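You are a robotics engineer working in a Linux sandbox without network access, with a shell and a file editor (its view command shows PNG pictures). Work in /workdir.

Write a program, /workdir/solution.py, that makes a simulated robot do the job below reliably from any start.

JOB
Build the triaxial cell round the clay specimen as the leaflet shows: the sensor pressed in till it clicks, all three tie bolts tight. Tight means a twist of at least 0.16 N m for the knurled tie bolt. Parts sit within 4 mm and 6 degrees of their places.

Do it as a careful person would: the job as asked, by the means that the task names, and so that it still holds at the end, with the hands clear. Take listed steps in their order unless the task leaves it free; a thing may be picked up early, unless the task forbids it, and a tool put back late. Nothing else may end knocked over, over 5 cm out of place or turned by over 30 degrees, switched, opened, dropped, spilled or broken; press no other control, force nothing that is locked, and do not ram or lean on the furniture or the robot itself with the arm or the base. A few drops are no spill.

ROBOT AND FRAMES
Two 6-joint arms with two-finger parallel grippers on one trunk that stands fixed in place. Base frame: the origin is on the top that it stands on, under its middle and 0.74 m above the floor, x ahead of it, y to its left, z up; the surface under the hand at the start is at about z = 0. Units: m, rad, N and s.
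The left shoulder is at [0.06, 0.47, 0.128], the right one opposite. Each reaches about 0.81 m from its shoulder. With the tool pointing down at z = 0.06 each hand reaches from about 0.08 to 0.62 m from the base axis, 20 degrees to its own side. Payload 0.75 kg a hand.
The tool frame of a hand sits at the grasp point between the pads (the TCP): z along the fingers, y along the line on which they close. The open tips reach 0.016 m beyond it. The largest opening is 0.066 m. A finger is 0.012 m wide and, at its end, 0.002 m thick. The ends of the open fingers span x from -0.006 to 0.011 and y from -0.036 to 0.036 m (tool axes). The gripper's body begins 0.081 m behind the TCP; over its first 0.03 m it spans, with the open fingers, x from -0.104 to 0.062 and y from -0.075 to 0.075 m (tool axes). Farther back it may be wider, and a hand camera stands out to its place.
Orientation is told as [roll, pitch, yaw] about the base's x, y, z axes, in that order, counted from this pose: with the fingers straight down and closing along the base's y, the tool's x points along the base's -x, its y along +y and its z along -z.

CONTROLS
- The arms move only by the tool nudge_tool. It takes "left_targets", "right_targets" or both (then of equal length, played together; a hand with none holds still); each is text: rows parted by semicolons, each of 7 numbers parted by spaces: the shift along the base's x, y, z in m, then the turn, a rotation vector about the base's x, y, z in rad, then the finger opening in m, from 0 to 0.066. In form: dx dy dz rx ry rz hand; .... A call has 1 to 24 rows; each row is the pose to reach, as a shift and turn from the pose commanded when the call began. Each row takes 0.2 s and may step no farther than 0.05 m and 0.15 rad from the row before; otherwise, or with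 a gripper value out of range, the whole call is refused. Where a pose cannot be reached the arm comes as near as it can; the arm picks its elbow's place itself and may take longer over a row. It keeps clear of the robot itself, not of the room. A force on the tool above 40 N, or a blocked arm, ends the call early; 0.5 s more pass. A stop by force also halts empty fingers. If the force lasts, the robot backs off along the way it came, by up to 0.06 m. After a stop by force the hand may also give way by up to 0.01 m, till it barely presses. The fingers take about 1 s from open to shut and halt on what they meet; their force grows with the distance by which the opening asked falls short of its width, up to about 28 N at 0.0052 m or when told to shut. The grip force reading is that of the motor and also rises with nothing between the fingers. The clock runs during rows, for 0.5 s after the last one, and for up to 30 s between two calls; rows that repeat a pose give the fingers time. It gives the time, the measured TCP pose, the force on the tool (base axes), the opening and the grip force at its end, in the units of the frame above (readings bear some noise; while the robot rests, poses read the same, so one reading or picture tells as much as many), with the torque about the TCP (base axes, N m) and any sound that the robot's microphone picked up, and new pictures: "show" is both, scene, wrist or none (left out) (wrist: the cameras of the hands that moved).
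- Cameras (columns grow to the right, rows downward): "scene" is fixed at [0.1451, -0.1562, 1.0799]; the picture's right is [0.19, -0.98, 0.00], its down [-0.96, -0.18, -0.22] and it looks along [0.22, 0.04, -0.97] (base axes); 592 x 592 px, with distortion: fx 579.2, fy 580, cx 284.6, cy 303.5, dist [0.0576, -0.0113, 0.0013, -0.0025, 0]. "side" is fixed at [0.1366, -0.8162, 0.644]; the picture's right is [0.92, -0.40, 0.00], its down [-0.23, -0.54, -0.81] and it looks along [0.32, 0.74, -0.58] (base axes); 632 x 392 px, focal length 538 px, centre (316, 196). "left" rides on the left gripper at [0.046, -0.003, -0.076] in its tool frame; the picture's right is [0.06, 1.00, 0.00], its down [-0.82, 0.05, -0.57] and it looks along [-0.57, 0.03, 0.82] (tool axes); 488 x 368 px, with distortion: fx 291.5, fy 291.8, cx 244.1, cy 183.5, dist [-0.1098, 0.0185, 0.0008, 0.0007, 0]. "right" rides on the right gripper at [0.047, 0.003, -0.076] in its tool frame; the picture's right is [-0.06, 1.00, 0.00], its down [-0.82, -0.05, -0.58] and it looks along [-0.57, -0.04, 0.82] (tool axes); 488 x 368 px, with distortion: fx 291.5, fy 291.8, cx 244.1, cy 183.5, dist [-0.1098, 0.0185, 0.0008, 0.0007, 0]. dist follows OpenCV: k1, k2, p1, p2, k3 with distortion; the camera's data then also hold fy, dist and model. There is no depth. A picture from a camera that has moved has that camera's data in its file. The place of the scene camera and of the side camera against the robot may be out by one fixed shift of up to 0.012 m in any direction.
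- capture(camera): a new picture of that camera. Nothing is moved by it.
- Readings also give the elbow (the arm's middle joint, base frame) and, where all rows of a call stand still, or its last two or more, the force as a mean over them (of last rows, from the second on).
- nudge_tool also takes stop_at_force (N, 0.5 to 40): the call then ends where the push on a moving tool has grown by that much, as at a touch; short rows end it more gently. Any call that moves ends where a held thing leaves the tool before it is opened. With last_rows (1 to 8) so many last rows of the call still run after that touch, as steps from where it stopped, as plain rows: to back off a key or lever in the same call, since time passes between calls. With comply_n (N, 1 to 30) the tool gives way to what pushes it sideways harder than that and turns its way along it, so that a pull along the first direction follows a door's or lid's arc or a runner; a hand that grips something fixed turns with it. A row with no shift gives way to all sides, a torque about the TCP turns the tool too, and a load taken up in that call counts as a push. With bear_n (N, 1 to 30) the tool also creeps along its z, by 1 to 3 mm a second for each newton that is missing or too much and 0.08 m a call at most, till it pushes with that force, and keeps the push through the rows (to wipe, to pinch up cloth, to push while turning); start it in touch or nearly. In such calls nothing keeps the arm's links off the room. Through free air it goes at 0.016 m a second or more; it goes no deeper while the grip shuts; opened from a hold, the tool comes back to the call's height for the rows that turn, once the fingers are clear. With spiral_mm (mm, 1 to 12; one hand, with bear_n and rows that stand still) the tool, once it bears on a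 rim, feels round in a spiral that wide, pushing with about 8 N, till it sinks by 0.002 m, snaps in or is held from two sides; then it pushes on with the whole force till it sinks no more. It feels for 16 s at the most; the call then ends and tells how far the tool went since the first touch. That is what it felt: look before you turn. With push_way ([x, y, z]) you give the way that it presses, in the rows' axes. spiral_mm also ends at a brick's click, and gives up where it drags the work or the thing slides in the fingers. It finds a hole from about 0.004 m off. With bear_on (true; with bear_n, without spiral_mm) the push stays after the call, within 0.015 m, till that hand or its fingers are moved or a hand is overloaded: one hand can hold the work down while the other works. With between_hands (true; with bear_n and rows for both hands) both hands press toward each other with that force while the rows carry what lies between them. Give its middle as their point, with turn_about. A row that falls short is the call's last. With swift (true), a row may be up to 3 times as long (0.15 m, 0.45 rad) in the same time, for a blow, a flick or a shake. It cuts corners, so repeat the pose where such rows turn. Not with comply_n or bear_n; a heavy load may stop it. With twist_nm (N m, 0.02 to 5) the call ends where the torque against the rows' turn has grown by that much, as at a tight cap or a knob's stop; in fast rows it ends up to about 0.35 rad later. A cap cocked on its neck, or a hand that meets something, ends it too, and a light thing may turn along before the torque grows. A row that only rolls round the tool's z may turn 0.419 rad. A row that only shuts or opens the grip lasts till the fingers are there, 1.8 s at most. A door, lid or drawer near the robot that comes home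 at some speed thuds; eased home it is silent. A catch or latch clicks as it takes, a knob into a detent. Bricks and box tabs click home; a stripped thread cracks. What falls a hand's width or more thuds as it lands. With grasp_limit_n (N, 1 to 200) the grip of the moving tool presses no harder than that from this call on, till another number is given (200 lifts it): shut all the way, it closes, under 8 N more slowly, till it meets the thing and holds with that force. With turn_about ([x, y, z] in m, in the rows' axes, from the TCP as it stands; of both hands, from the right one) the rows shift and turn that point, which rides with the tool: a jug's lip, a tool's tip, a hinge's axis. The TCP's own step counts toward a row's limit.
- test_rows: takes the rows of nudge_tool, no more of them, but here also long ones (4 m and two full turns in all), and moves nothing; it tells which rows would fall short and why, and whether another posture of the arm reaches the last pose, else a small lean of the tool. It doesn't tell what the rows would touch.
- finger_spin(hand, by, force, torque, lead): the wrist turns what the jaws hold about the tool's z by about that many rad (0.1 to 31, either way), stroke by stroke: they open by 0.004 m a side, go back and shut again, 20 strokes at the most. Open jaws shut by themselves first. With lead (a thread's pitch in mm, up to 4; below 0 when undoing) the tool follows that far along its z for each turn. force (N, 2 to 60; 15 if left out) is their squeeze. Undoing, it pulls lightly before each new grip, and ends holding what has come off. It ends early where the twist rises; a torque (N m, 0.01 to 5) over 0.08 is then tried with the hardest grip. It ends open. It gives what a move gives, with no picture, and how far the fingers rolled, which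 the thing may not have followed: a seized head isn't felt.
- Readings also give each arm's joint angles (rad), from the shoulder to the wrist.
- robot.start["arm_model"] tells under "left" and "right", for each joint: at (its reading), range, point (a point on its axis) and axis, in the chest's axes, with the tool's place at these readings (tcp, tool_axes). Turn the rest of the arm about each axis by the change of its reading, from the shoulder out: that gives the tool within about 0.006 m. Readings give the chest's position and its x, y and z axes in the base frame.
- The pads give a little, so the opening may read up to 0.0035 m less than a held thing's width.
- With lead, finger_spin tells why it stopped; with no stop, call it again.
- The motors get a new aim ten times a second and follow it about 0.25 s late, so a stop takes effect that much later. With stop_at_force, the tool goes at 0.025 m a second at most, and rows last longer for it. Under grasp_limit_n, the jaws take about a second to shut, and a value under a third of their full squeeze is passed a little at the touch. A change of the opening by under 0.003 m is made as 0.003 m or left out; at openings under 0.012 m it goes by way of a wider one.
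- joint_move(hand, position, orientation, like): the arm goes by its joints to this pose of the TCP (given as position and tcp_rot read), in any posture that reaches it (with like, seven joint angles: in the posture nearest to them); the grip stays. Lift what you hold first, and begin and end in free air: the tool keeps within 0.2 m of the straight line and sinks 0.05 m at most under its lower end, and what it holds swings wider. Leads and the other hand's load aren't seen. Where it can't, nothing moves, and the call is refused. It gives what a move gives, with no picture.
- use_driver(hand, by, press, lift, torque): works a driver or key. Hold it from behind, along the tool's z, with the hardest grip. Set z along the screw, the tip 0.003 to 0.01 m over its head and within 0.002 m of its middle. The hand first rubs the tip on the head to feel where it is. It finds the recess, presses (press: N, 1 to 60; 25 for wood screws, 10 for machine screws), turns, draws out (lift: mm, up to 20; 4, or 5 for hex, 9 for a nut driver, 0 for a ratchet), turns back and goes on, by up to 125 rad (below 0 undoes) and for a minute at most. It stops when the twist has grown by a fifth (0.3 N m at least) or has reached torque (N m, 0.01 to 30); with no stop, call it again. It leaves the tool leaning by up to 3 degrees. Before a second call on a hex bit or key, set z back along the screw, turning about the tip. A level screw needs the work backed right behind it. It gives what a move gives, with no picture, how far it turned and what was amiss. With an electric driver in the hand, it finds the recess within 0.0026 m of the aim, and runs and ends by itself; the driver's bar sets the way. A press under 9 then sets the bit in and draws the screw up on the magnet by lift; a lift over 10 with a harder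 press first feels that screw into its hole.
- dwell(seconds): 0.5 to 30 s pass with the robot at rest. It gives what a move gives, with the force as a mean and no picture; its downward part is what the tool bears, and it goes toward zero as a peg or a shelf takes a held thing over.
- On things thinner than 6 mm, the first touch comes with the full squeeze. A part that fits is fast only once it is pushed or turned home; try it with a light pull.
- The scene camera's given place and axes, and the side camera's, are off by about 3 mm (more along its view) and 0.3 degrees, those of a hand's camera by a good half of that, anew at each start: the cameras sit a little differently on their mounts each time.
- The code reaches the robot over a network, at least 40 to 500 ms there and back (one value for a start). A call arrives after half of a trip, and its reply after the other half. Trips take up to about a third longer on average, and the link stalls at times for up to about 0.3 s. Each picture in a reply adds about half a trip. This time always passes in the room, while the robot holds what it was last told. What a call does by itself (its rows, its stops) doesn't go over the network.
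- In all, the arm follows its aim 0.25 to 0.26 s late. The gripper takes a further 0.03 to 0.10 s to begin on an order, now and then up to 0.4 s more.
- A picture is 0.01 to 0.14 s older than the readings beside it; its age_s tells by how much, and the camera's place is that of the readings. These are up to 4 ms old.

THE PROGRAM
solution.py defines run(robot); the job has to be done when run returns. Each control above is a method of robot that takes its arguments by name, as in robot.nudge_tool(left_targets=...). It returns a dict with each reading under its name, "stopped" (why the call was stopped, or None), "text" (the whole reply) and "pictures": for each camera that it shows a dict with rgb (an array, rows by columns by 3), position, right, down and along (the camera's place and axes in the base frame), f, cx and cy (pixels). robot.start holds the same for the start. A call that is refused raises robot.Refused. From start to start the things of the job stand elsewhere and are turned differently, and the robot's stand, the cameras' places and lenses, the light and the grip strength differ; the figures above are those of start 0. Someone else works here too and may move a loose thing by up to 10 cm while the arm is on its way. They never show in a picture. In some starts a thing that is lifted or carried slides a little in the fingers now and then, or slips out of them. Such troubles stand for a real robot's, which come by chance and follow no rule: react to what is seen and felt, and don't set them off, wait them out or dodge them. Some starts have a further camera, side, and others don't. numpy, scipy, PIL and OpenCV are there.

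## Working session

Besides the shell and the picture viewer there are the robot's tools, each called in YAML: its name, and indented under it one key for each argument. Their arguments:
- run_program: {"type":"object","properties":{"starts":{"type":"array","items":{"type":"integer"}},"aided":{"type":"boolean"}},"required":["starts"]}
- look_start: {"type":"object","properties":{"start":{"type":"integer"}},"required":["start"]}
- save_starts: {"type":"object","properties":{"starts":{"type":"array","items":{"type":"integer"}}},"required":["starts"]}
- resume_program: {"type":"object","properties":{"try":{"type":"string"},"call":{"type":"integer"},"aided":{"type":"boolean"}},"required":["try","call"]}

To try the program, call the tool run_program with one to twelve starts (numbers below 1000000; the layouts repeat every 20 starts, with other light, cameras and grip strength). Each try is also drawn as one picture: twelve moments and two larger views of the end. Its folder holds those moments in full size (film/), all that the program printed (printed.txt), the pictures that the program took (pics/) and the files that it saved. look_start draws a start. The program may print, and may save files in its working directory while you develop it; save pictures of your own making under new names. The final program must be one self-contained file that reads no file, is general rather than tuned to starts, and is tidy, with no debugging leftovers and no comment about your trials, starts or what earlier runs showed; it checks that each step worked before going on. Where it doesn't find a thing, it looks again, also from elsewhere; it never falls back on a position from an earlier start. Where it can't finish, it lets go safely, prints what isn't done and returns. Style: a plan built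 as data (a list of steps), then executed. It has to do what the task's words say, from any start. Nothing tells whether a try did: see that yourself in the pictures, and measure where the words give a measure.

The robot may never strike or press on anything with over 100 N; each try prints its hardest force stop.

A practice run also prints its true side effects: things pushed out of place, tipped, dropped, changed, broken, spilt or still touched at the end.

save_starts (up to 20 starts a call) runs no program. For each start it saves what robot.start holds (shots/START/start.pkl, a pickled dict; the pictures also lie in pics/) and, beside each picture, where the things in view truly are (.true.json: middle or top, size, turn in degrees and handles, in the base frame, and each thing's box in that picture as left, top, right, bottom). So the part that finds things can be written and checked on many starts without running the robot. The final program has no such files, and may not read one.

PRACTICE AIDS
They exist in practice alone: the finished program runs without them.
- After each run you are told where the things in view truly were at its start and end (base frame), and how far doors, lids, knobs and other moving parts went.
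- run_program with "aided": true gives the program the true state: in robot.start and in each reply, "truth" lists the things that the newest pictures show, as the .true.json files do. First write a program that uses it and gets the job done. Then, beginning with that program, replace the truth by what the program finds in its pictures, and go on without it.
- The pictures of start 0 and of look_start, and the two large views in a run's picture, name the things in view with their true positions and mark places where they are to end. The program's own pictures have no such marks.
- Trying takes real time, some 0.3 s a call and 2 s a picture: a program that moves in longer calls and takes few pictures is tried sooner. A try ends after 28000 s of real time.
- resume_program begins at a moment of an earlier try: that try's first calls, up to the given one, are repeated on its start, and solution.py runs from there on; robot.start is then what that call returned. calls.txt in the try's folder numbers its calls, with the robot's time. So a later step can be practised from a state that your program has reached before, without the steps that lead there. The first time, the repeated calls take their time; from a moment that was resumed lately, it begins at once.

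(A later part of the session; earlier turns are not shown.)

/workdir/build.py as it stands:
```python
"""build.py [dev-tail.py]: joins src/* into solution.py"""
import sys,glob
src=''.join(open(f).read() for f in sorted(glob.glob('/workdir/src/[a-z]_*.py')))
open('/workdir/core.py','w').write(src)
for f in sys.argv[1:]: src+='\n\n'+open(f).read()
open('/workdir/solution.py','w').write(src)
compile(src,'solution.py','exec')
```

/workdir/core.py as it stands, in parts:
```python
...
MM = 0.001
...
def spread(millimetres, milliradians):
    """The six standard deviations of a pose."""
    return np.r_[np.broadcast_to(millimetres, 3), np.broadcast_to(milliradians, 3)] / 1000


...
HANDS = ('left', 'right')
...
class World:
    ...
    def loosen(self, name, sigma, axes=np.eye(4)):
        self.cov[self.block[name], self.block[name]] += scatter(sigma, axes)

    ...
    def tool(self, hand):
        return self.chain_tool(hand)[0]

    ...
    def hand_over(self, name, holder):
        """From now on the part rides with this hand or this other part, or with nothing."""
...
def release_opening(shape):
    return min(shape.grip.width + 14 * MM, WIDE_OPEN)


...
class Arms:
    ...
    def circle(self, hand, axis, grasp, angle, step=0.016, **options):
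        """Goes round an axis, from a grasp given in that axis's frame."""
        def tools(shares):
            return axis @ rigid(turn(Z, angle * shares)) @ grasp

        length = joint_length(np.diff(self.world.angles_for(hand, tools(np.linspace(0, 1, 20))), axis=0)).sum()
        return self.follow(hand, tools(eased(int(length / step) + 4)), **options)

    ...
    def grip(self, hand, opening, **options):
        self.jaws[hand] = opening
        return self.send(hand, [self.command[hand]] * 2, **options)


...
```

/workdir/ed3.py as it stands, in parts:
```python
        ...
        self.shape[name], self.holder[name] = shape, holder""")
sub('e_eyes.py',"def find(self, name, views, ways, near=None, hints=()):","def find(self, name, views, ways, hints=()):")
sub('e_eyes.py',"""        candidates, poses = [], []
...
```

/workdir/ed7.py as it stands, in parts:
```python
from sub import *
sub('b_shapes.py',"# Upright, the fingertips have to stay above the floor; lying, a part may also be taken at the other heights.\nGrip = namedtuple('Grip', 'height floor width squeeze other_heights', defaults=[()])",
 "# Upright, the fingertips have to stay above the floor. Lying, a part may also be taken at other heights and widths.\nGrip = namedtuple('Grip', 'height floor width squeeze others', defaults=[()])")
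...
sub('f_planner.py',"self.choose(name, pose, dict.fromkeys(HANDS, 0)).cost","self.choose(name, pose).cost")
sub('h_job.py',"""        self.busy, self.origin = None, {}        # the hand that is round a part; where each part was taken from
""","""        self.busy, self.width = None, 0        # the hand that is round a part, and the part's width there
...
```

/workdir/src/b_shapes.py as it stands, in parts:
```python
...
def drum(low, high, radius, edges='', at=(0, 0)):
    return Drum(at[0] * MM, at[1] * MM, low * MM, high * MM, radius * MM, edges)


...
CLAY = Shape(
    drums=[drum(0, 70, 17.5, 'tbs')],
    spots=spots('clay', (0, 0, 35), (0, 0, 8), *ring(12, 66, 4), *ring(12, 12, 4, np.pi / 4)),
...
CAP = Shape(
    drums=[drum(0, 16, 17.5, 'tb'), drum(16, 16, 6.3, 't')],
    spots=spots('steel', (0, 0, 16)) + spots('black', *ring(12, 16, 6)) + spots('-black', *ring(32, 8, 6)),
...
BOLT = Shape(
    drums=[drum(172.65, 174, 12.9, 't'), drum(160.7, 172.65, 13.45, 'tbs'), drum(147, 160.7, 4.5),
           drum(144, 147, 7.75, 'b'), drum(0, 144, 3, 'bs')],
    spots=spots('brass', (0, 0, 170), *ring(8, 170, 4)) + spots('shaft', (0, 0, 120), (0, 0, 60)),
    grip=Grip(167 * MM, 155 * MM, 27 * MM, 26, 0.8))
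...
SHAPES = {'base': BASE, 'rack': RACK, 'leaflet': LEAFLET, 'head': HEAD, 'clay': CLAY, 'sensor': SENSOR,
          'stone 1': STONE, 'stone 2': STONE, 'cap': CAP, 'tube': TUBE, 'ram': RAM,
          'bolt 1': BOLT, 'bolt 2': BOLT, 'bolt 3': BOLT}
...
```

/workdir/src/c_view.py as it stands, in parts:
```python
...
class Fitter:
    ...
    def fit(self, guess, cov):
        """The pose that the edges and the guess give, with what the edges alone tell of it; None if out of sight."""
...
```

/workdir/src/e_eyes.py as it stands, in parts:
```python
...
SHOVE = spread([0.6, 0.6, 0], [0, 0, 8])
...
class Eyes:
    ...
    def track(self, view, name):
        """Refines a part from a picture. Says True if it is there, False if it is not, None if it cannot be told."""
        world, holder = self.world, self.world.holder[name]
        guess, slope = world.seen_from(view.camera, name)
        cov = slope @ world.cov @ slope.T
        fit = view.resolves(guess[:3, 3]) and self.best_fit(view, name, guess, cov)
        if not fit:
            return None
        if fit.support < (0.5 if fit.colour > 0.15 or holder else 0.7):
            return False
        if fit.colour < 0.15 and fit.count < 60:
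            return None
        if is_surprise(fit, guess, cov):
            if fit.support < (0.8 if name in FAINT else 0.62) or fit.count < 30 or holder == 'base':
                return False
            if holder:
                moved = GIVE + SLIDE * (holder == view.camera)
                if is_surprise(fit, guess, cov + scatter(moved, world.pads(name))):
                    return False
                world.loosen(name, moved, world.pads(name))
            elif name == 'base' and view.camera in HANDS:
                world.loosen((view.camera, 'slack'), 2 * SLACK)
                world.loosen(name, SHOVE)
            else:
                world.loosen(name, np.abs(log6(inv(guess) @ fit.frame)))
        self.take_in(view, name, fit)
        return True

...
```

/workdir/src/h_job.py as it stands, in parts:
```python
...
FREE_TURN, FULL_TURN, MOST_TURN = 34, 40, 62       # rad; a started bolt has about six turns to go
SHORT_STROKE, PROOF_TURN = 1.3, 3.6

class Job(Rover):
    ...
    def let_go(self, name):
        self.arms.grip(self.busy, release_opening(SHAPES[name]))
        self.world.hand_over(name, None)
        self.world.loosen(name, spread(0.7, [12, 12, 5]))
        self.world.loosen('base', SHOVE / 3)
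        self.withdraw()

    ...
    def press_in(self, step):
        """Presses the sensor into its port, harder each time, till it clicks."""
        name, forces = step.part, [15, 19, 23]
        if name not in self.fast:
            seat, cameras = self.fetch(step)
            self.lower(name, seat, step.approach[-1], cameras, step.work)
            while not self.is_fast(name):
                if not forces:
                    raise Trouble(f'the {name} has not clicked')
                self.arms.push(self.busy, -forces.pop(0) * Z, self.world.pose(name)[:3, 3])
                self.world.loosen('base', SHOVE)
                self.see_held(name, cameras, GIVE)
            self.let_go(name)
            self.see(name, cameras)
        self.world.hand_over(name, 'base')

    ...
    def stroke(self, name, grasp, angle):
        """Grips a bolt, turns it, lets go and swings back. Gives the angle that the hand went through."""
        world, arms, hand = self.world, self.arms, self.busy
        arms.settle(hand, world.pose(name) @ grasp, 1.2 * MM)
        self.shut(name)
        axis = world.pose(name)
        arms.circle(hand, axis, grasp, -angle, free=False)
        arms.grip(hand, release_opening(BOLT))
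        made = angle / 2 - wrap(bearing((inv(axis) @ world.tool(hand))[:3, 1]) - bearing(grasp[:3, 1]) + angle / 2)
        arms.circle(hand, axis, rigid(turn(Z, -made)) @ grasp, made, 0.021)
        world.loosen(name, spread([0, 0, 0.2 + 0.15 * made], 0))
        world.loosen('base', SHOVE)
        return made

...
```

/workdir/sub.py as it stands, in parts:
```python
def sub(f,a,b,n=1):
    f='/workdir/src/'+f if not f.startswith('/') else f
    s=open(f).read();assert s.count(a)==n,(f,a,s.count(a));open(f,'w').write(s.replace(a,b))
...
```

```bash
cd /workdir; cat src/g_arms.py; cat sub.py; cat t19.py; cat t20.py; cat tails/log.py tails/dev.py
```

```text
# ---------------------------------------------------------------- driving the arms

COMPLIANCE = np.array([6.4, 6.4, 2.9, 20, 15, 66]) / 1000
SAG_PER_TORQUE = np.array([0, 2.95, 1.4, 9.5, 7.0, 0]) / 1000
FRICTION_BAND = np.array([2.2, 8.5, 8.0, 2.6, 3.2, 2.8]) / 1000
BAND_PER_TORQUE = np.array([0, 1.35, 0, 0, 0, 0]) / 1000
AIM_SCATTER = np.array([1.5, 1.8, 2.5, 2.5, 2.7, 3.2]) / 1000
AIM_LOW, AIM_HIGH = JOINT_LOW - [0.015, 0.015, 0.2, 0.015, 0.1, 0.015], JOINT_HIGH + 0.015
ROW_SHIFT, ROW_TURN, ROWS_PER_CALL = 0.048, 0.145, 24


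def weight_torques(angles):
    """What the arm's own weight asks of each joint."""
    tool, motions = forward(angles)
    elbow = turn(Z, angles[0]) @ turn(Y, angles[1]) @ UPPER_ARM
    wrist, hand = carry(tool, np.array([-HAND_LENGTH * Z, [-0.01, 0, -0.115]]))
    torques = np.zeros(6)
    for centre, weight, joints in ((0.6 * elbow, 7.85, 2), ((elbow + wrist) / 2, 8.34, 4), (hand, 9.81, 6)):
        torques[:joints] -= weight * (motions[:3] - skew(centre) @ motions[3:])[2, :joints]
    return torques


def give_under(angles, force, point):
    """How far the joints give under a force at a point, which is told from the shoulder."""
    return COMPLIANCE * (forward(angles)[1].T @ np.r_[force, np.cross(point, force)])


def sag(angles, load):
    """How far the joints give under the arm's own weight and that of a held part."""
    return SAG_PER_TORQUE * weight_torques(angles) + give_under(angles, -load * Z, carry(forward(angles)[0], PAD * Z)[0])


def friction_band(angles):
    return FRICTION_BAND + BAND_PER_TORQUE * np.abs(weight_torques(angles))


def tool_read_at(hand, angles):
    return shift(SHOULDER[hand]) @ forward(angles)[0]


def gap(first, second):
    """How far apart two frames lie, and by how much they are turned."""
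    step = log6(inv(first) @ second)
    return norm(step[:3]), norm(step[3:])


def eased(count):
    """Shares of a way, one for each row, that start and end gently."""
    steps = np.minimum(np.minimum(np.arange(count), np.arange(count)[::-1]) + 0.7, 3)
    return np.cumsum(steps) / steps.sum()


def stray(misses):
    """The largest of some misses, where those in height count less."""
    return norm(misses * [1, 1, 0.45], axis=-1).max()


class Arms:
    """Moves the arms to true poses, making up for the joints' friction, sag and reading errors."""

    def __init__(self, robot, world):
        self.robot, self.world, self.reply = robot, world, robot.start
        self.command, self.heard = {}, ''
        self.jaws = dict.fromkeys(HANDS, WIDE_OPEN)
        self.trim = {hand: np.zeros(6) for hand in HANDS}

    def call(self, control, **arguments):
        try:
            self.reply = reply = getattr(self.robot, control)(**arguments)
        except self.robot.Refused as refusal:
            raise Trouble(f'the robot refused: {refusal}') from refusal
        self.heard += reply['text'].partition('heard:')[2].partition('\n')[0]
        for hand in HANDS:
            self.world.note_angles(hand, read_angles(reply, hand, [read_tool(reply, hand)]))
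            self.world.opening[hand] = reply[f'{hand}_opening']
        return reply

    def picture(self, camera):
        picture = self.robot.capture(camera=camera)['pictures'][camera]
        if camera in HANDS:
            tools = [read_tool(self.reply, camera), read_camera(picture) @ inv(self.world.lens_as_read[camera])]
            self.world.note_angles(camera, read_angles(self.reply, camera, tools))
        return picture

    def resting_aims(self, hand, readings):
        """The commands under which the arm, with its load and without friction, rests at these readings."""
        held = self.world.held(hand)
        return readings - np.apply_along_axis(sag, -1, readings, SHAPES[held].grip.weight if held else 0) + self.trim[hand]

    def anchor(self, hand):
        """Tells an arm to stay where it is, so that its command is known: at first, and after a stop has reset it."""
        self.command[hand] = read_tool(self.reply, hand)
        frame = tool_read_at(hand, np.clip(self.resting_aims(hand, self.world.angles[hand]), AIM_LOW, AIM_HIGH))
        self.call('joint_move', hand=hand, position=list(frame[:3, 3]), like=list(self.reply[f'{hand}_joint angles']),
                  orientation=list(Rotation.from_matrix(frame[:3, :3] @ FINGERS_DOWN).as_euler('xyz')))
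        self.command[hand] = frame

    def send(self, hand, frames, **options):
        """Plays commanded frames as rows; says why they were cut short, if they were."""
        for first in range(0, len(frames), ROWS_PER_CALL):
            chunk, origin = frames[first:first + ROWS_PER_CALL], self.command[hand]
            rows = [np.r_[frame[:3, 3] - origin[:3, 3], log6(frame @ inv(origin))[3:], self.jaws[hand]] for frame in chunk]
            text = ';'.join(' '.join(f'{number:.6f}' for number in row) for row in rows)
            reply = self.call('nudge_tool', **{f'{hand}_targets': text}, **options)
            if reply['stopped'] or 'out of reach' in reply['text']:
                self.anchor(hand)
                return reply['stopped'] or 'out of reach'
            self.command[hand] = chunk[-1]
        return None

    def play(self, hand, aims, **options):
        """Plays commanded joint angles, with rows put in where a step would be too long."""
        frames = [self.command[hand]]
        for aim in np.clip(aims, AIM_LOW, AIM_HIGH):
            last, frame = frames[-1], tool_read_at(hand, aim)
            count = int(np.max(np.divide(gap(last, frame), (ROW_SHIFT, ROW_TURN)))) + 1
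            frames += [last @ exp6(log6(inv(last) @ frame) * (k + 1) / count) for k in range(count)]
        return self.send(hand, frames[1:], **options)

    def follow(self, hand, tools, **options):
        """Takes the tool through true frames, one for each row, as far as the arm reaches."""
        readings = self.world.angles_for(hand, np.array(tools))
        count = np.cumprod(((readings > AIM_LOW) & (readings < AIM_HIGH)).all(1)).sum()
        stopped = self.drive(hand, readings[:count], **options) if count else None
        return stopped or ('out of reach' if count < len(tools) else None)

    def drive(self, hand, readings, free=True, **options):
        """Takes the joints through readings, one for each row. In free air it learns from what is left over."""
        path = np.vstack([self.world.angles[hand], readings])
        way = np.clip(np.diff(path, axis=0) / 0.0005, -1, 1) * (np.ptp(path, axis=0) > 0.0012)
        rest, push = self.resting_aims(hand, path), way * [friction_band(angles) for angles in readings]
        aims = [rest[0] + push[0]] if len(readings) > 1 else []
        stopped = self.play(hand, aims + list(rest[1:] + push) + [rest[-1] + push[-1]] * 2 + [rest[-1]], **options)
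        if free and not stopped:
            left_over = np.clip(path[-1] - self.world.angles[hand], -0.015, 0.015) * np.abs(way[-1])
            learned = np.where(np.abs(left_over) > 2.2 * AIM_SCATTER, 0.6, 0.25) * left_over
            self.trim[hand] = np.clip(self.trim[hand] + learned, -0.025, 0.025)
        return stopped

    def line(self, hand, goal, step=0.01, **options):
        """Goes to a frame in a straight line, by about that much in each row."""
        start = self.world.tool(hand)
        way = log6(inv(start) @ goal)
        count = int(max(norm(way[:3]) / step, norm(way[3:]) / 0.07)) + 1
        return self.follow(hand, [start @ exp6(way * share) for share in eased(count)], **options)

    def circle(self, hand, axis, grasp, angle, step=0.016, **options):
        """Goes round an axis, from a grasp given in that axis's frame."""
        def tools(shares):
            return axis @ rigid(turn(Z, angle * shares)) @ grasp

        length = joint_length(np.diff(self.world.angles_for(hand, tools(np.linspace(0, 1, 20))), axis=0)).sum()
        return self.follow(hand, tools(eased(int(length / step) + 4)), **options)

    def settle(self, hand, goal, within, points=PAD * Z, **options):
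        """Corrects the arm till points that ride with the tool are where the goal puts them."""
        for _ in range(3):
            there = stray(carry(self.world.tool(hand), points) - carry(goal, points)) < within
            if there or self.line(hand, goal, 0.007, **options):
                return

    def push(self, hand, force, point):
        """Leans the joints so that the tool bears with a force on a point that it touches, and eases off again."""
        angles = self.world.angles[hand]
        give = give_under(angles, force, point - SHOULDER[hand])
        give += np.clip(give / 0.01, -1, 1) * friction_band(angles)
        shares = np.array([0.2, 0.4, 0.6, 0.8, 1, 1, 1, 1, 0.6, 0.3, 0.1])
        return self.play(hand, self.resting_aims(hand, angles) + np.outer(shares, give))

    def grip(self, hand, opening, **options):
        self.jaws[hand] = opening
        return self.send(hand, [self.command[hand]] * 2, **options)
def sub(f,a,b,n=1):
    f='/workdir/src/'+f if not f.startswith('/') else f
    s=open(f).read();assert s.count(a)==n,(f,a,s.count(a));open(f,'w').write(s.replace(a,b))
def cut(f,a,b,new):
    """replace from a up to (not including) b"""
    f='/workdir/src/'+f if not f.startswith('/') else f
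    s=open(f).read();assert s.count(a)==1,(f,a,s.count(a));i=s.index(a);j=s.index(b,i) if b else len(s);open(f,'w').write(s[:i]+new+s[j:])
from dv import *
import sys
for run in sys.argv[1:]:
    K=pickle.load(open(f'runs/{run}/looks.pkl','rb'));last=None;out=[]
    for n,c,s,f,st in K:
        v=pickle.loads(st)['value']
        if 'base' not in v or n<40: continue
        p=np.r_[v['base'][:2,3]*1000,np.degrees(bearing(v['base'][:3,0]))]
        if last is None or abs(p[2]-last[2])>0.7 or norm(p[:2]-last[:2])>2.5: out.append(f'{n}:{p}');last=p
    print(run,*out)
import re,glob,sys,numpy as np
np.set_printoptions(precision=2,suppress=True,linewidth=200)
R=[]
for f in sorted(sum([glob.glob(f'runs/{p}_*/dev.txt') for p in sys.argv[1:]],[])):
  for blk in re.split(r'(?=STEP )',open(f).read()):
    if 'tighten' not in blk[:30]: continue
    cum=0;rows=[]
    for s in re.split(r'(?=  \d+ grip [lr] 0 )',blk)[1:]:
        c=re.findall(r'circle (-?[\d.]+)',s);m=re.search(r'miss \[([^]]*)\] tz (-?[\d.]+)',s);o=re.search(r'offset.*\[\s*(\S+)\s+(\S+)\s+([^\s\]]+)\s*\]',s)
        if len(c)<2 or not o: continue
        cum+=float(c[1]);d=np.array(m[1].split(),float);rows.append((cum,-float(c[0]),np.hypot(*d[:2]),float(m[2]),float(o[3]),int(f[14:17])))
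    rows=np.array(rows);R.append(rows)
A=np.vstack(R);q=lambda x:np.percentile(x,[5,25,50,75,95,100])
for lo,hi in((0,32),(32,34.05),(34.05,35.5),(35.5,36.8),(36.8,38.1),(38.1,39.4),(39.4,60)):
    s=A[(A[:,0]>lo)&(A[:,0]<=hi)];print(lo,hi,len(s),'miss',q(s[:,2]),'tz',q(s[:,3]))
# where the sinking ends, by a broken line
K=[]
for r in R:
    r=r[r[:,0]>22];ks=np.arange(30,42,.1);e=[np.var(r[:,4]+np.minimum(r[:,0],k)/2/np.pi) for k in ks];K.append(ks[np.argmin(e)])
print('knee',q(K),np.sort(K)[-8:],'ends',q([r[-1,0] for r in R]))
for s in sorted(set(A[:,5])):
    x=A[(A[:,5]==s)&(A[:,0]>37)];print(int(s),'%.1f/%.2f'%(np.median(x[:,2]),np.percentile(x[:,3],75)),end=' | ')
import pickle as _pk, time as _time
class Logged:
    def __init__(s, robot, n0=0):
        s.robot, s.start, s.Refused, s.log, s.n = robot, robot.start, robot.Refused, [], n0
        s.log.append((n0, 'start', {}, s.strip(robot.start)))
    def strip(s, r):
        r = dict(r); r['pictures'] = {c: {k: v for k, v in p.items() if k != 'rgb'} for c, p in r.get('pictures', {}).items()}
        return r
    def __getattr__(s, name):
        def call(**kw):
            s.n += 1
            r = getattr(s.robot, name)(**kw)
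            s.log.append((s.n, name, kw, s.strip(r)))
            if r.get('time_s', 0) > CFG.get('cap', 3300): raise RuntimeError('TIME CAP')
            return r
        return call
    def dump(s):
        _pk.dump(s.log, open('log.pkl', 'wb'))
import os as _os, traceback as _tb, sys as _sys
np.set_printoptions(precision=1, suppress=True, linewidth=200)
_OUT = open('dev.txt', 'w')
def P(*a):
    _print(*a, file=_OUT, flush=True)
_print = print
def print(*a):
    _print(*a); P('!!!', *a)
def lean(frame): return np.arccos(np.clip(frame[2, 2], -1, 1))
def _wrap(cls, name, after=None, before=None):
    f = getattr(cls, name)
    def g(self, *a, **k):
        if before: before(self, *a, **k)
        r = f(self, *a, **k)
        if after: after(self, r, *a, **k)
        return r
    setattr(cls, name, g)
_LOOKS = []
def _look(self, view, camera):
    n = self.arms.robot.n
    _LOOKS.append((n, camera, dict(view.seen), {k: self.world.seen_from(camera, k)[0] for k in self.world.shape}, _pk.dumps(self._before)))
    bad = [k for k, s in view.seen.items() if s is False]
    P(f'  {n} look {camera} ok:', ''.join(k[0] + k[-1] + ' ' for k, s in view.seen.items() if s), 'BAD' * bool(bad), *bad)
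_v = Eyes.view
def _view(self, camera):
    v = _v(self, camera); self._before = dict(self.world.__dict__, shape=list(self.world.shape), value=dict(self.world.value), cov=self.world.cov.astype(np.float32), angles=dict(self.world.angles), holder=dict(self.world.holder)); return v
Eyes.view = _view
_wrap(Eyes, 'look', _look)
def _follow(self, r, hand, tools, free=True, **k):
    tools = self.world.tools_at(hand, tools)
    d = (self.world.tool(hand) - tools[-1])[:3, 3] * 1000
    P(f'  {self.robot.n} move {hand[0]} {len(tools)} rows t={self.reply["time_s"]:.0f} miss', d, *(['tz %.2f' % self.reply[hand + '_wrist_torque'][2]] if k.get('free') is False or not free else []), r or '', *[l for l in self.reply['text'].split('\n') if 'heard' in l])
_wrap(Arms, 'drive', _follow)
_wrap(Arms, 'grip', lambda self, r, hand, opening, **k: P(f'  {self.robot.n} grip {hand[0]} {opening*1000:.0f} ->', self.reply[hand + '_opening'] * 1000, self.reply[hand + '_gripper_force'], r or ''))
_wrap(Arms, 'circle', before=lambda self, hand, axis, grasp, angle, *a, **k: P('     circle %.2f' % angle, k.get('twist_nm', '')))
def _see(self, r, name, cameras):
    st = self._step; pose = self.world.pose(name)
    P('     offset', name, self.misses(name, self.seat(st))[0] * 1000, 'lean %.1f' % np.degrees(lean(pose)), '' if r else 'UNSEEN')
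_wrap(Job, 'see', _see)
_wrap(Job, 'reach_for', before=lambda self, name, choice: P('TAKE', name, choice.hand, 'cost %.1f o%.0f' % (choice.cost, choice.opening * 1000), np.degrees(to_polar(choice.hand, self.world.pose(name) @ choice.grasp)[3:5])))
_wrap(Job, 'take', lambda self, r, step, choice: P('     in hand vs plan', log6(choice.grasp @ self.world.value[step.part]) * 1000))
_wrap(Planner, 'choose_for_turning', lambda self, r, *a: P('     ARC %.2f' % r[1]))
_wrap(Job, 'lower', before=lambda self, *a, **k: P('     LOWER'))
_wrap(Job, 'find_again', lambda self, r, name, *a: P('     FOUND', name, self.world.pose(name)[:3, 3] * 1000, 'lean %.0f' % np.degrees(lean(self.world.pose(name)))), lambda self, name, *a: print('find again', name, self.arms.robot.n))
def _save(job, robot, k):
    _pk.dump((k, {**job.world.__dict__, 'shape': list(job.world.shape)}, {a: b for a, b in job.arms.__dict__.items() if a not in ('robot', 'world', 'reply')},
              {a: b for a, b in job.eyes.__dict__.items() if a not in ('arms', 'world', '_before')}, {a: b for a, b in job.__dict__.items() if a not in ('arms', 'world', 'eyes', 'planner', 'works', '_step')}), open(f'state_{robot.n}.pkl', 'wb'))
def _restore(robot, path):
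    k, w, a, e, j = _pk.load(open(path, 'rb'))
    class _R: start = robot.start
    _W = World.__init__; World.__init__ = lambda s, start: s.__dict__.update(w, shape={n: SHAPES[n] for n in w['shape']})
    job = Job(robot); World.__init__ = _W
    job.arms.__dict__.update(a); job.eyes.__dict__.update(e); job.__dict__.update(j)
    robot.n = int(path.split('_')[-1][:-4])
    return job, k
def run(robot):
    robot = Logged(robot); cfg = CFG; calls = []
    try:
        if 'state' in cfg:
            job, first = _restore(robot, '/workdir/runs/' + cfg['state'])
        else:
            job, first = Job(robot), 0
            job.survey()
        for k, st in list(enumerate(plan()))[first:cfg.get('last', 99)]:
            job.arms.call('dwell', seconds=0.5); _save(job, robot, k); job._step = st
            P('STEP', k, st.work, st.part, 'call', robot.n, 'cpu %.0f' % _time.process_time(), 'mem', __import__('resource').getrusage(0).ru_maxrss // 1024); calls.append(robot.n)
            if not job.carry_out(st):
                print('GAVE UP', st.work, st.part); break
        for hand in HANDS: job.park(hand)
        job.arms.call('dwell', seconds=0.5); _save(job, robot, k + 1)
        P('END', {n: (inv(job.world.pose('base')) @ job.world.pose(n))[:3, 3] * 1000 for n in job.world.shape if job.world.holder[n]})
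    except Exception:
        print(_tb.format_exc()[-600:])
    finally:
        _print('calls', *calls, robot.n)
        robot.dump(); _pk.dump(_LOOKS, open('looks.pkl', 'wb'))
```

```bash
cd /workdir; cp -r src old/src_027; cat > ed8.py <<'EOF'
from sub import *
sub('h_job.py', """        self.arms.grip(self.busy, release_opening(SHAPES[name]))
        self.world.hand_over(name, None)
        self.world.loosen(name, spread(0.7""", """        self.world.hand_over(name, None)
        self.arms.grip(self.busy, release_opening(SHAPES[name]))
        self.world.loosen(name, spread(0.7""")
sub('h_job.py', "SHORT_STROKE, PROOF_TURN = 1.3, 3.6", "SHORT_STROKE, PROOF_TURN = 0.75, 3.5")
sub('h_job.py', """        arms.circle(hand, axis, grasp, -angle, free=False)
        arms.grip(hand, release_opening(BOLT))
        made =""", """        arms.circle(hand, axis, grasp, -angle, free=False)
        strayed = norm((world.tool(hand) @ inv(grasp) - axis)[:2, 3])
        arms.grip(hand, release_opening(BOLT))
        made =""")
sub('h_job.py', """        world.loosen('base', SHOVE)
        return made""", """        world.loosen('base', SHOVE * max(1, strayed / (2 * MM)))
        return made""")
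sub('b_shapes.py', "drums=[drum(0, 16, 17.5, 'tb'), drum(16, 16, 6.3, 't')],", "drums=[drum(0, 14.8, 17.5, 'b'), drum(14.8, 15.5, 17.4, 't'), drum(16, 16, 6.35, 't')],")
sub('b_shapes.py', "drums=[drum(0, 70, 17.5, 'tbs')],", "drums=[drum(0, 69, 17.5, 'bs'), drum(69, 69.7, 17.1, 't')],")
sub('e_eyes.py', """        if fit.colour < 0.15 and fit.count < 60:
            return None""", """        if fit.colour < 0.15 and fit.count < 60 and not (holder in HANDS and fit.support > 0.8):
            return None""")
EOF
python3 ed8.py; cat src/c_view.py | sed -n 90,252p
```

```text
    def resolves(self, points):
        """From afar a hand's camera looks too flatly over the table to be trusted."""
        return norm(points, axis=-1) < (0.58 if self.camera in HANDS else np.inf)

    @cached_property
    def colours(self):
        return np.log(cv2.GaussianBlur(np.float32(self.rgb), (0, 0), 0.9) + 4) @ TO_RATIOS.T

    def likeness(self, colour, pixels):
        """From 0 to 1, how much these pixels have a colour, or with a minus sign before its name, have it not."""
        mean, sigma = COLOURS[colour.lstrip('-')]
        clipped = TO_RATIOS @ np.minimum(inv(TO_RATIOS) @ (self.table + mean), WHITE)
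        like = np.exp(-(((self.at(self.colours, pixels) - clipped) / sigma) ** 2).sum(-1) / 4)
        return 1 - like if colour[0] == '-' else like

    @cached_property
    def edge_maps(self):
        """How strongly each pixel lies on an edge that faces each of some directions."""
        across, down = cv2.Sobel(self.contrast, -1, 1, 0) / 8, cv2.Sobel(self.contrast, -1, 0, 1) / 8
        xx, xy, yy = (across * across).sum(-1), (across * down).sum(-1), (down * down).sum(-1)
        strengths = np.array([np.sqrt(np.abs(c * c * xx + 2 * c * s * xy + s * s * yy))
                              for c, s, _ in ring(1, 0, 2 * DIRECTIONS)[:DIRECTIONS].astype(np.float32)])
        strengths = np.clip(strengths - 0.75 * np.roll(strengths, DIRECTIONS // 2, 0) - 0.5, 0, 7) / 7
        return np.uint8([255 * cv2.GaussianBlur(strength, (0, 0), 1.0) for strength in strengths])

    def best_shift(self, pixels, normals, reach):
        """The shift in the picture that lays an outline best on edges, and its score."""
        if len(pixels) > 150:
            keep = np.linspace(0, len(pixels) - 1, 150).astype(int)
            pixels, normals = pixels[keep], normals[keep]
        steps = np.arange(-reach, reach + 1, 1 + reach // 25)
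        facing = np.round(bearing(normals) * DIRECTIONS / np.pi).astype(int) % DIRECTIONS
        columns, rows = (np.clip(pixels[:, k, None] + steps + 0.5, 0, self.size[k] - 1).astype(int) for k in (0, 1))
        scores = self.edge_maps[facing[:, None, None], rows[:, :, None], columns[:, None, :]].mean(0) / 255
        scores *= 1 - 0.1 * (steps[:, None] ** 2 + steps ** 2) / reach ** 2
        row, column = np.unravel_index(scores.argmax(), scores.shape)
        return scores.max(), steps[[column, row]]

    def nearest_edges(self, pixels, normals, reach):
        """Along each normal, the offset of the likeliest edge and its strength."""
        steps = np.arange(-reach - 1, reach + 1.1, 0.5)
        profile = 0
        for aside in (-1, 0, 1):
            grid = (pixels + aside * normals[:, ::-1] * [1, -1])[:, None] + steps[:, None] * normals[:, None]
            profile = profile + cv2.remap(self.contrast, grid.astype(np.float32), None, cv2.INTER_LINEAR,
                                          borderMode=cv2.BORDER_REPLICATE) / 3
        slope = norm(profile[:, 2:] - profile[:, :-2], axis=-1)
        before, here, after, steps = slope[:, :-2], slope[:, 1:-1], slope[:, 2:], steps[2:-2]
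        merit = np.where((here > before) & (here >= after), np.sqrt(here) * np.exp(-(steps / reach) ** 2), 0)
        best = np.arange(len(pixels)), merit.argmax(1)
        bend = np.minimum(before[best] - 2 * here[best] + after[best], -1e-6)
        offset = np.clip(0.25 * (before[best] - after[best]) / bend, -0.5, 0.5)
        return steps[best[1]] + offset, np.where(merit[best] > 0, here[best], 0)


# ---------------------------------------------------------------- fitting a shape to a picture

Fit = namedtuple('Fit', 'frame weight pull support colour count')
NUDGES = np.array([exp6(step) for step in np.eye(6) * 1e-5])
FAINTEST_EDGE, EDGE_BIAS, SHAPE_ERROR = 2.5, 0.2, 0.12 * MM


class Fitter:
    """Lays a shape on a picture. Frames are the shape's in the camera's; the screens may hide parts of it."""

    def __init__(self, view, shape, screens):
        self.view, self.shape, self.screens = view, shape, screens
        self.itself = Solids([(shape, np.eye(4))])

    def unscreened(self, frame, points):
        points = carry(frame, points)
        return self.view.shows(points) & ~self.screens.hide(points, np.zeros(3), 1.5 * MM)

    def visible(self, frame):
        eye = inv(frame)[:3, 3]
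        edges = outline(self.shape, eye, self.view.focal[0])
        keep = self.unscreened(frame, edges.points) & ~self.itself.hide(edges.points, eye, -0.2 * MM)
        return Outline(*(array[keep] for array in edges))

    def drawn(self, frame, edges):
        """Pixels and normals of an outline, and how its pixels move with each of the six numbers of the pose."""
        pixels = self.view.project(carry(frame, edges.points))
        along = self.view.project(carry(frame, edges.points + 1e-4 * edges.tangents)) - pixels
        normals = along[:, ::-1] * [1, -1] / (norm(along, axis=1, keepdims=True) + 1e-12)
        motion = (self.view.project(carry(frame @ NUDGES, edges.points)) - pixels) / 1e-5
        return pixels, normals, np.moveaxis(motion, 0, -1)

    def rough(self, frame, edges, cov):
        """Searches the poses that the covariance allows: shifts in the picture, and the two chief changes of form."""
        pixels, normals, motion = self.drawn(frame, edges)
        root = np.linalg.cholesky(cov)
        reach = int(np.clip(3 * norm(motion.mean(0) @ root, 2), 3, 70))
        form = np.einsum('ni,nij->nj', normals, motion - motion.mean(0)) @ root
        grids = []
        for mode in np.linalg.svd(form, full_matrices=False)[2][:2]:
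            steps = min(int(np.percentile(np.abs(form @ mode), 92) + 0.3), 4)
            grids.append([2.3 * k / (steps + 0.3) * root @ mode for k in range(-steps, steps + 1)])
        best = -1, pixels
        for first, second in itertools.product(*grids):
            tried = self.view.project(carry(frame @ exp6(first + second), edges.points))
            tried += pixels.mean(0) - tried.mean(0)
            score, offset = self.view.best_shift(tried, normals, reach)
            score *= 1 - 0.015 * norm(np.linalg.solve(root, first + second)) ** 2
            if score > best[0]:
                best = score, tried + offset
        return best[1]

    def fit(self, guess, cov):
        """The pose that the edges and the guess give, with what the edges alone tell of it; None if out of sight."""
        frame, edges = guess, self.visible(guess)
        if len(edges.points) < 14:
            return None
        prior, targets = inv(cov), self.rough(guess, edges, cov)
        for reach in (0, 0, 4, 3, 2, 2):
            if reach in (4, 3):
                edges = self.visible(frame)
                if len(edges.points) < 14:
                    return None
            pixels, normals, motion = self.drawn(frame, edges)
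            swell = (self.view.project(carry(frame, edges.points + 1e-5 * edges.outward)) - pixels) / 1e-5
            slopes = np.einsum('ni,nij->nj', normals, np.dstack([motion, swell]))
            if reach:
                offsets, strengths = self.view.nearest_edges(pixels, normals, reach)
                trust = np.clip((strengths - FAINTEST_EDGE) / 6, 0, 1)
            else:
                offsets, trust = ((targets - pixels) * normals).sum(1), np.full(len(pixels), 0.25)
            step = np.zeros(7)
            for _ in range(4):
                weights = trust / (1 + ((offsets - slopes @ step) / (0.3 * reach or 50)) ** 2)
                weights *= 4 * min(1, 30 / (weights.sum() + 1e-9))
                told = slopes.T @ (slopes * weights[:, None]) + np.diag([0] * 6 + [(0.25 * MM) ** -2])
                pull = slopes.T @ (weights * offsets)
                step = np.linalg.solve(told + np.pad(prior, (0, 1)), pull - np.r_[prior @ log6(inv(guess) @ frame), 0])
            frame = frame @ exp6(step[:6])
        weight = told[:6, :6] - np.outer(told[6, :6], told[6, :6]) / told[6, 6]
        middle = edges.points.mean(0)
        pixel = norm(carry(frame, middle)) / self.view.focal[0]
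        bias = np.hypot(EDGE_BIAS * pixel, SHAPE_ERROR)
        soften = inv(np.eye(6) + weight @ scatter(np.repeat([bias, bias / edges.points.std(0).max()], 3), shift(middle)))
        on_edge = (np.abs(offsets - slopes @ step) < max(0.9, 0.35 * MM / pixel)) & (strengths > FAINTEST_EDGE + 1)
        return Fit(frame, soften @ weight, soften @ (pull - told @ step)[:6], on_edge.mean(), self.colour(frame), len(pixels))

    def better_turn(self, frame):
        """For a round shape with slots, the turn about its axis that lays them clearly better on edges, or else 0."""
        edges = self.visible(frame)
        slots = Outline(*(array[~edges.outward.any(1)] for array in edges))

        def score(angle):
            return self.view.best_shift(*self.drawn(frame @ rigid(turn(Z, angle)), slots)[:2], 1)[0]

        if len(slots.points) < 20 or score(0) > 0.5:
            return 0
        best = max(np.arange(-0.25, 0.25, 0.01), key=score)
        return best if score(best) > max(score(0) + 0.2, 0.5) else 0

    def colour(self, frame):
        """How well the spots of the shape that are in sight have their colours."""
        own = [spot for spot in self.shape.spots if spot.colour[0] != '-']
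        seen = self.unscreened(frame, np.reshape([spot.point for spot in own], (-1, 3)))
        likes = [self.view.likeness(spot.colour, self.view.project(carry(frame, spot.point)[0]))
                 for spot in itertools.compress(own, seen)]
        return np.mean(likes) if likes else 0.5
```

```bash
cd /workdir; cat src/f_planner.py; python3 t20.py 026 027
```

```text
# ---------------------------------------------------------------- choosing poses and ways

BODY_MARGIN, ARM_MARGIN, WAY_MARGIN = 5 * MM, 12 * MM, 20 * MM
LINE_OF_SIGHT = np.array([0, -0.15, 1]) / np.hypot(0.15, 1)
GRASP_TILTS, GRASP_SPINS = np.radians(np.arange(-150, 151, 7.5)), np.radians(np.arange(0, 360, 10))
TIP_GAP, STAND_OFF, LIFT = 1.5 * MM, 70 * MM, 50 * MM
Choice = namedtuple('Choice', 'cost hand grasp width opening')


def release_opening(shape):
    return min(shape.grip.width + 14 * MM, WIDE_OPEN)


def joint_length(steps):
    """About how far, in metres, the hand goes in these steps of the joints."""
    return norm(steps * [0.45, 0.45, 0.35, 0.17, 0.2, 0.13], axis=-1)


class Planner:
    """Tells which poses an arm can take, and finds ways between them."""

    def __init__(self, world):
        self.world = world
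        self.tried = {hand: [] for hand in HANDS}       # a second attempt is better made with another grasp

    def ease(self, hand, tools):
        """How far, in rad, the nearest joint is from its end. A stretched arm is unsteady, so the elbow counts less."""
        angles = self.world.angles_for(hand, tools)
        return np.minimum((angles - JOINT_LOW) / [1, 1, 3, 1, 1, 1], JOINT_HIGH - angles).min(-1)

    def balls(self, hand, tools=None):
        """An arm and its load as centres and radii, where it is or at these tool frames."""
        world, load = self.world, self.world.held(hand)
        tools = world.tool(hand)[None] if tools is None else tools
        links = robot_links(hand, tools, world.opening[hand])
        if load:
            points = carry(tools @ world.value[load], skin(world.shape[load]))
            links.append((points, np.zeros(points.shape[1])))
        return (np.vstack([centres.reshape(-1, 3) for centres, _ in links]),
                np.concatenate([np.tile(radii, len(tools)) for _, radii in links]))

    def clearance(self, hand, tools, opening, ignore=(), other_arm=None, table=True):
        """For each tool frame, the room that the arm and its load have; the bulkier links are asked for more."""
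        world, load = self.world, self.world.held(hand)
        solids, links = world.solids(ignore), robot_links(hand, tools, opening)
        margins = [0, 0] + [BODY_MARGIN] * len(HAND_BALLS) + [ARM_MARGIN] * 2
        if load and load not in ignore:
            links.append((carry(tools @ world.value[load], skin(world.shape[load])), 0))
            margins.append(0)
        room = np.full(tools.shape[:-2], 0.06)
        for (centres, radii), margin in zip(links, margins):
            distance = solids.distance(centres)
            if table or margin:
                distance = np.minimum(distance, centres[..., 2])
            if other_arm:
                apart = (cdist(centres.reshape(-1, 3), other_arm[0]) - other_arm[1]).min(1)
                distance = np.minimum(distance, apart.reshape(distance.shape) - ARM_MARGIN)
            room = np.minimum(room, (distance - radii).min(-1) - margin)
        return room

    def stops(self, hand, end, room):
        """Joint angles for one end of a way, followed by those of places with room above and beside it."""
        angle, radius, height, heading, tilt, roll = to_polar(hand, end)
        tools = from_polar(hand, [
            (angle + aside / radius, max(radius - pull, 0.2), height + rise, heading, tilt * share, roll * share)
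            for rise in (0.02, 0.07, 0.12, 0.18, 0.25, 0.32) for pull in (-0.06, 0, 0.07, 0.16, 0.26)
            for aside, share in ((0, 1), (0, 0.4), (-0.08, 1), (0.08, 1))])
        tools = tools[self.ease(hand, tools) > 0.06]
        return self.world.angles_for(hand, np.vstack([end[None], tools[room(tools) > WAY_MARGIN]]))

    def route(self, hand, goal, margin=WAY_MARGIN):
        """A short one of many ways up, across and down that keeps clear, as joint angles row by row."""
        world, other_arm = self.world, self.balls(OTHER[hand])
        ends = np.array([world.tool(hand), goal])

        def room(tools):
            return self.clearance(hand, tools, world.opening[hand], other_arm=other_arm)

        @cache
        def is_clear(start, end):
            angles = np.linspace(start, end, int(joint_length(np.subtract(end, start)) / 0.015) + 2)
            near_ends = end_room[:, None] + 0.2 * joint_length(angles - np.array([[first[0]], [last[0]]]))
            return (room(world.tools_at(hand, angles)) >= np.minimum(near_ends.min(0), margin)).all()

        end_room = room(ends) - 1.5 * MM
        if end_room[1] < 0 or self.ease(hand, goal) < 0:
            raise Trouble(f'the {hand} arm cannot be where it is needed')
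        first, last = (self.stops(hand, end, room) for end in ends)
        lengths = joint_length(first - first[0])[:, None] + joint_length(first[:, None] - last) + joint_length(last - last[0])
        ranks = np.unique(np.geomspace(1, lengths.size, 700).astype(int)) - 1
        for index in np.argsort(lengths, axis=None)[ranks]:
            corners = [tuple(angles) for angles in (first[0], first[index // len(last)], last[index % len(last)], last[0])]
            if is_clear(*corners[:2]) and is_clear(*corners[2:]) and is_clear(*corners[1:3]):
                return self.paced(hand, np.array(corners))
        raise Trouble(f'the {hand} arm has no clear way')

    def paced(self, hand, corners):
        """Rows along a way: short ones at its corners and where there is little room, since the arm trails behind."""
        marks = np.r_[0, np.cumsum(joint_length(np.diff(corners, axis=0)) + 1e-9)]
        along = np.linspace(0, marks[-1], int(marks[-1] / 0.008) + 2)

        def angles_at(places):
            return np.transpose([np.interp(places, marks, joint) for joint in corners.T])

        room = self.clearance(hand, self.world.tools_at(hand, angles_at(along)), self.world.opening[hand])
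        steps = np.clip(np.minimum(0.65 * room, np.sqrt(0.02 * np.abs(along[:, None] - marks).min(1))), 0.008, 0.04)
        rows = np.r_[0, np.cumsum(2 * np.diff(along) / (steps[1:] + steps[:-1]))]
        return angles_at(np.interp(np.linspace(0, rows[-1], int(rows[-1]) + 2)[1:], rows, along))

    def viewpoints(self, hand, target, distances, lowest=0.0):
        """Tool frames in reach from which the hand's camera looks at a point."""
        headings, tilts, distances = (grid.ravel() for grid in np.meshgrid(
            np.radians(np.arange(0, 360, 15)), np.radians(np.arange(-30, 41, 10)), distances))
        eye, axes = self.world.value[hand, 'lens'], attitude(headings, tilts)
        sights = eye[:3, 3] + distances[:, None] * (eye[:3, :3] @ LINE_OF_SIGHT)
        tools = rigid(axes, target - np.einsum('nij,nj->ni', axes, sights))
        radius = norm((tools[:, :3, 3] - SHOULDER[hand])[:, :2], axis=1)
        return tools[(self.ease(hand, tools) > 0.1) & (tools[:, 2, 3] > lowest) & (radius > 0.2)]

    def first_clear(self, hand, tools, costs, other_arm, room=WAY_MARGIN + 5 * MM):
        """The cheapest of these tool frames that has room."""
        order = np.argsort(costs)
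        for batch in np.array_split(order, len(order) // 20 + 1):
            clear = self.clearance(hand, tools[batch], WIDE_OPEN, other_arm=other_arm) > room if len(batch) else []
            if np.any(clear):
                return tools[batch[clear][0]]
        raise Trouble(f'the {hand} hand has no place to look from')

    def grasps(self, name, pose):
        """Tool frames in a part's frame, by place along its axis, by tilt and by spin about its axis."""
        grip = self.world.shape[name].grip
        if is_lying(pose):
            tilts, spins = GRASP_TILTS, GRASP_SPINS + bearing(pose[2])
            heights = np.array([[grip.height]] + [[height] for height, _ in grip.others])
        else:
            tilts, spins = GRASP_TILTS[np.abs(GRASP_TILTS) < 1.4], GRASP_SPINS
            lowest = grip.floor + TIP_GAP + 6.2 * MM * (np.cos(tilts) + np.abs(np.sin(tilts)))
            heights = np.maximum(grip.height, lowest)[None]
        return rigid(attitude(spins, tilts[:, None]), heights[..., None, None] * Z) @ shift(-PAD * Z)

    def bother(self, hand, name, tools, offsets, opening):
        """What speaks against gripping a part with these tool frames, backing off from there and moving by the offsets."""
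        stages = np.array([tools, tools @ shift(-0.035 * Z), tools @ shift(-STAND_OFF * Z)] + [shift(way) @ tools for way in offsets])
        ease = self.ease(hand, stages).min(0)
        cost = np.full(ease.shape, np.inf)
        able = (ease > 0.02) & (np.abs(tools[..., 2, 1]) < 0.12) & (tools[..., 2, 2] < -0.2)
        if able.any():
            room = self.clearance(hand, stages[:, able], opening, ignore=[name], table=False).min(0)
            polars = to_polar(hand, tools[able])
            cost[able] = np.where(room > 2 * MM, 0, np.inf) + 3 * np.exp(-room / 0.007) + 2 * np.exp(-ease[able] / 0.08) \
                + polars[:, 4] ** 2 + 0.03 * polars[:, 3] ** 2
            for tried in self.tried[hand]:
                cost[able] += 3 * np.exp(-(((tools[able] - tried) * [1.4, 1.4, 1.4, 30]) ** 2).sum((1, 2)))
        return cost

    def can_turn(self, hand, name, tools):
        able = (self.ease(hand, tools) > 0.06) & (tools[..., 2, 2] < -0.5)
        if able.any():
            able[able] = self.clearance(hand, tools[able], release_opening(self.world.shape[name]), [name], table=False) > 2.5 * MM
        return able

    def arcs(self, hand, name, tools):
        """For tool frames all round an upright part, through how many rad the hand can turn it clockwise."""
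        able = self.can_turn(hand, name, tools)
        reached = np.cumprod([np.roll(able, k, axis=-1) for k in range(len(GRASP_SPINS))], axis=0)
        return GRASP_SPINS[1] * reached[1:].sum(0)

    def swing(self, hand, name, axis, grasp, most):
        """Through how many rad the arm can take a grasp clockwise round an axis."""
        tools = axis @ rigid(turn(Z, -np.arange(0.05, most, 0.05))) @ grasp
        return 0.05 * np.cumprod(self.can_turn(hand, name, tools)).sum()

    def placing(self, hand, name, tools, approach, turning):
        """What speaks against ending with tool frames that lie all round a part; turning weighs the arc that is left."""
        cost = self.bother(hand, name, tools, approach, release_opening(self.world.shape[name]))
        return cost + turning / (self.arcs(hand, name, tools) + 0.01) if turning else cost

    def looks_alike(self, name, seat, turns):
        """Whether a part may sit on its seat turned by these angles."""
        return np.abs(wrap(turns, 2 * np.pi / (1 if is_lying(seat) else self.world.shape[name].symmetry or 36))) < 0.01

    def endings(self, name, pose, seat, approach, turning=0):
        """For each hand and each grasp of a part, the least that speaks against ending with it on a seat."""
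        tools, allowed = seat @ self.grasps(name, pose), self.looks_alike(name, seat, GRASP_SPINS - GRASP_SPINS[:, None])
        return {hand: np.where(allowed, self.placing(hand, name, tools, approach, turning)[..., None, :], np.inf).min(-1)
                for hand in HANDS}

    def choose(self, name, pose, endings=None):
        """The best hand, grasp and opening to take a part from a pose. The usual place and a wide opening are liked best."""
        grip, choices = self.world.shape[name].grip, []
        widths = [grip.width] + [width for _, width in grip.others]
        for place, (grasps, width) in enumerate(zip(self.grasps(name, pose), widths)):
            for hand, (narrow, spare) in itertools.product(HANDS, enumerate((22 * MM, 11 * MM))):
                opening = min(width + spare, WIDE_OPEN)
                costs = self.bother(hand, name, pose @ grasps, [LIFT * Z], opening) + narrow + 0.5 * place
                costs += endings[hand][place] if endings else 0
                choices.append(Choice(costs.min(), hand, grasps.reshape(-1, 4, 4)[costs.argmin()], width, opening))
        return min(choices, key=lambda choice: choice.cost)

    def best_turn(self, name, seat, approach, turning):
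        """How best to turn a held part about its axis on its seat."""
        tools = seat @ rigid(turn(Z, GRASP_SPINS)) @ inv(self.world.value[name])
        costs = self.placing(self.world.holder[name], name, tools, approach, turning)
        costs[~self.looks_alike(name, seat, GRASP_SPINS)] = np.inf
        if costs.min() == np.inf:
            raise Trouble(f'the {name} cannot be set down the way it is held')
        return rigid(turn(Z, GRASP_SPINS[costs.argmin()]))

    def choose_for_turning(self, name, seat):
        """The best hand and first grasp for strokes round a part while it sinks to its seat, and their arc."""
        shape, poses = self.world.shape[name], (self.world.pose(name), seat)
        grasps = self.grasps(name, seat)[0]
        costs = np.array([np.maximum(*(self.placing(hand, name, pose @ grasps, [], 4) for pose in poses)) for hand in HANDS])
        if costs.min() == np.inf:
            raise Trouble(f'no hand can turn the {name}')
        side, tilt, spin = np.unravel_index(costs.argmin(), costs.shape)
        choice = Choice(costs.min(), HANDS[side], grasps[tilt, spin], shape.grip.width, release_opening(shape))
        return choice, min(self.swing(choice.hand, name, pose, choice.grasp, 6) for pose in poses)

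    def stopover(self, name, endings):
        """A grasp and a place on the table such that a part put down there can be taken on to its seat."""
        pose, best = self.world.pose(name), (np.inf, None, None)
        least = self.choose(name, pose).cost
        places = table_grid(0.04, (0.12, -0.4), (0.5, 0.4))
        room = self.world.solids([name]).distance(places + 0.02 * Z, 0.15)
        reach = np.max([norm(places - SHOULDER[hand] * (X + Y), axis=1) for hand in HANDS], axis=0)
        rest = np.eye(4)
        if is_lying(pose):
            rest = lying_frame(self.world.shape[name])
            rest = rest @ rigid(turn(Z, bearing(rest[2]) - bearing(pose[2])))
        for place in places[np.argsort(0.2 * reach - room)[:45:3]]:
            for heading in np.radians(np.arange(0, 360, 45) if is_lying(pose) else [0]):
                spot = rigid(turn(Z, heading), place) @ rest
                onward = self.choose(name, spot, endings)
                if least + onward.cost < best[0]:
                    first = self.choose(name, pose, self.endings(name, pose, spot, [LIFT * Z]))
                    best = min(best, (first.cost + onward.cost, first, spot), key=lambda option: option[0])
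            if best[0] < least + 4 or least == np.inf:
                break
        if best[0] == np.inf:
            raise Trouble(f'no hand can bring the {name} to its place')
        return best[1:]
0 32 777 miss [0.2  0.4  0.63 1.   1.7  2.5 ] tz [-0.19 -0.06  0.03  0.11  0.21  0.32]
32 34.05 86 miss [0.2  0.32 0.63 0.86 1.33 1.7 ] tz [-0.16 -0.02  0.03  0.1   0.2   0.35]
34.05 35.5 75 miss [0.22 0.4  0.58 0.83 1.34 2.06] tz [-0.14 -0.01  0.09  0.26  0.37  0.5 ]
35.5 36.8 72 miss [ 0.21  0.53  0.78  1.31  9.44 13.58] tz [0.01 0.14 0.21 0.31 0.38 0.51]
36.8 38.1 72 miss [ 0.14  0.55  0.87  1.85 10.69 13.37] tz [0.03 0.16 0.23 0.35 0.42 0.54]
38.1 39.4 72 miss [ 0.21  0.48  0.75  1.31  8.61 18.44] tz [0.04 0.16 0.21 0.29 0.42 0.48]
39.4 60 92 miss [ 0.2   0.5   0.81  1.21 10.18 19.58] tz [0.03 0.13 0.25 0.32 0.4  0.47]
knee [34.51 35.6  35.95 36.3  36.85 37.6 ] [36.7 36.8 36.8 36.8 36.9 37.2 37.2 37.6] ends [40.09 40.43 40.49 40.73 40.98 43.03]
300 0.6/0.32 | 301 0.7/0.38 | 302 0.7/0.33 | 303 0.9/0.32 | 304 0.6/0.28 | 305 1.0/0.25 | 306 0.7/0.41 | 307 1.3/0.39 | 308 0.6/0.39 | 309 0.7/0.34 | 310 0.7/0.18 | 311 1.3/0.26 | 312 1.4/0.31 | 313 1.0/0.23 | 314 5.9/0.28 | 315 1.3/0.22 | 316 0.7/0.28 | 317 0.5/0.42 | 318 0.8/0.22 | 319 0.6/0.37 | 320 0.7/0.35 | 322 0.7/0.34 | 330 0.7/0.25 | 334 2.1/0.33 | 
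```

```bash
cd /workdir; python3 build.py; timeout 550 python3 sim.py 6 2>&1 | tail -15; ./mk "dict(cap=4000)"
```

```text
6 cpu30 rows2406s bend0.44 |se R0.3/o45/t-8 R1.8/o45/t38 |st R1.6/o57/t23 |cl L0.8/o57/t30 |st L1.9/o57/t30 |ca L2.0/o57/t30 |tu R1.7/o66/t38 |he L1.4/o50/t38 |bo R3.7/o49/t52 arc1.4 |bo R2.4/o49/t30 arc1.5 |bo R3.6/o49/t45 arc1.4 |bo L3.8/o41/t45 arc1.8 |bo R3.3/o41/t37 arc1.8 |bo R4.2/o41/t45 arc1.6 |ra R1.8/o42/t45
```

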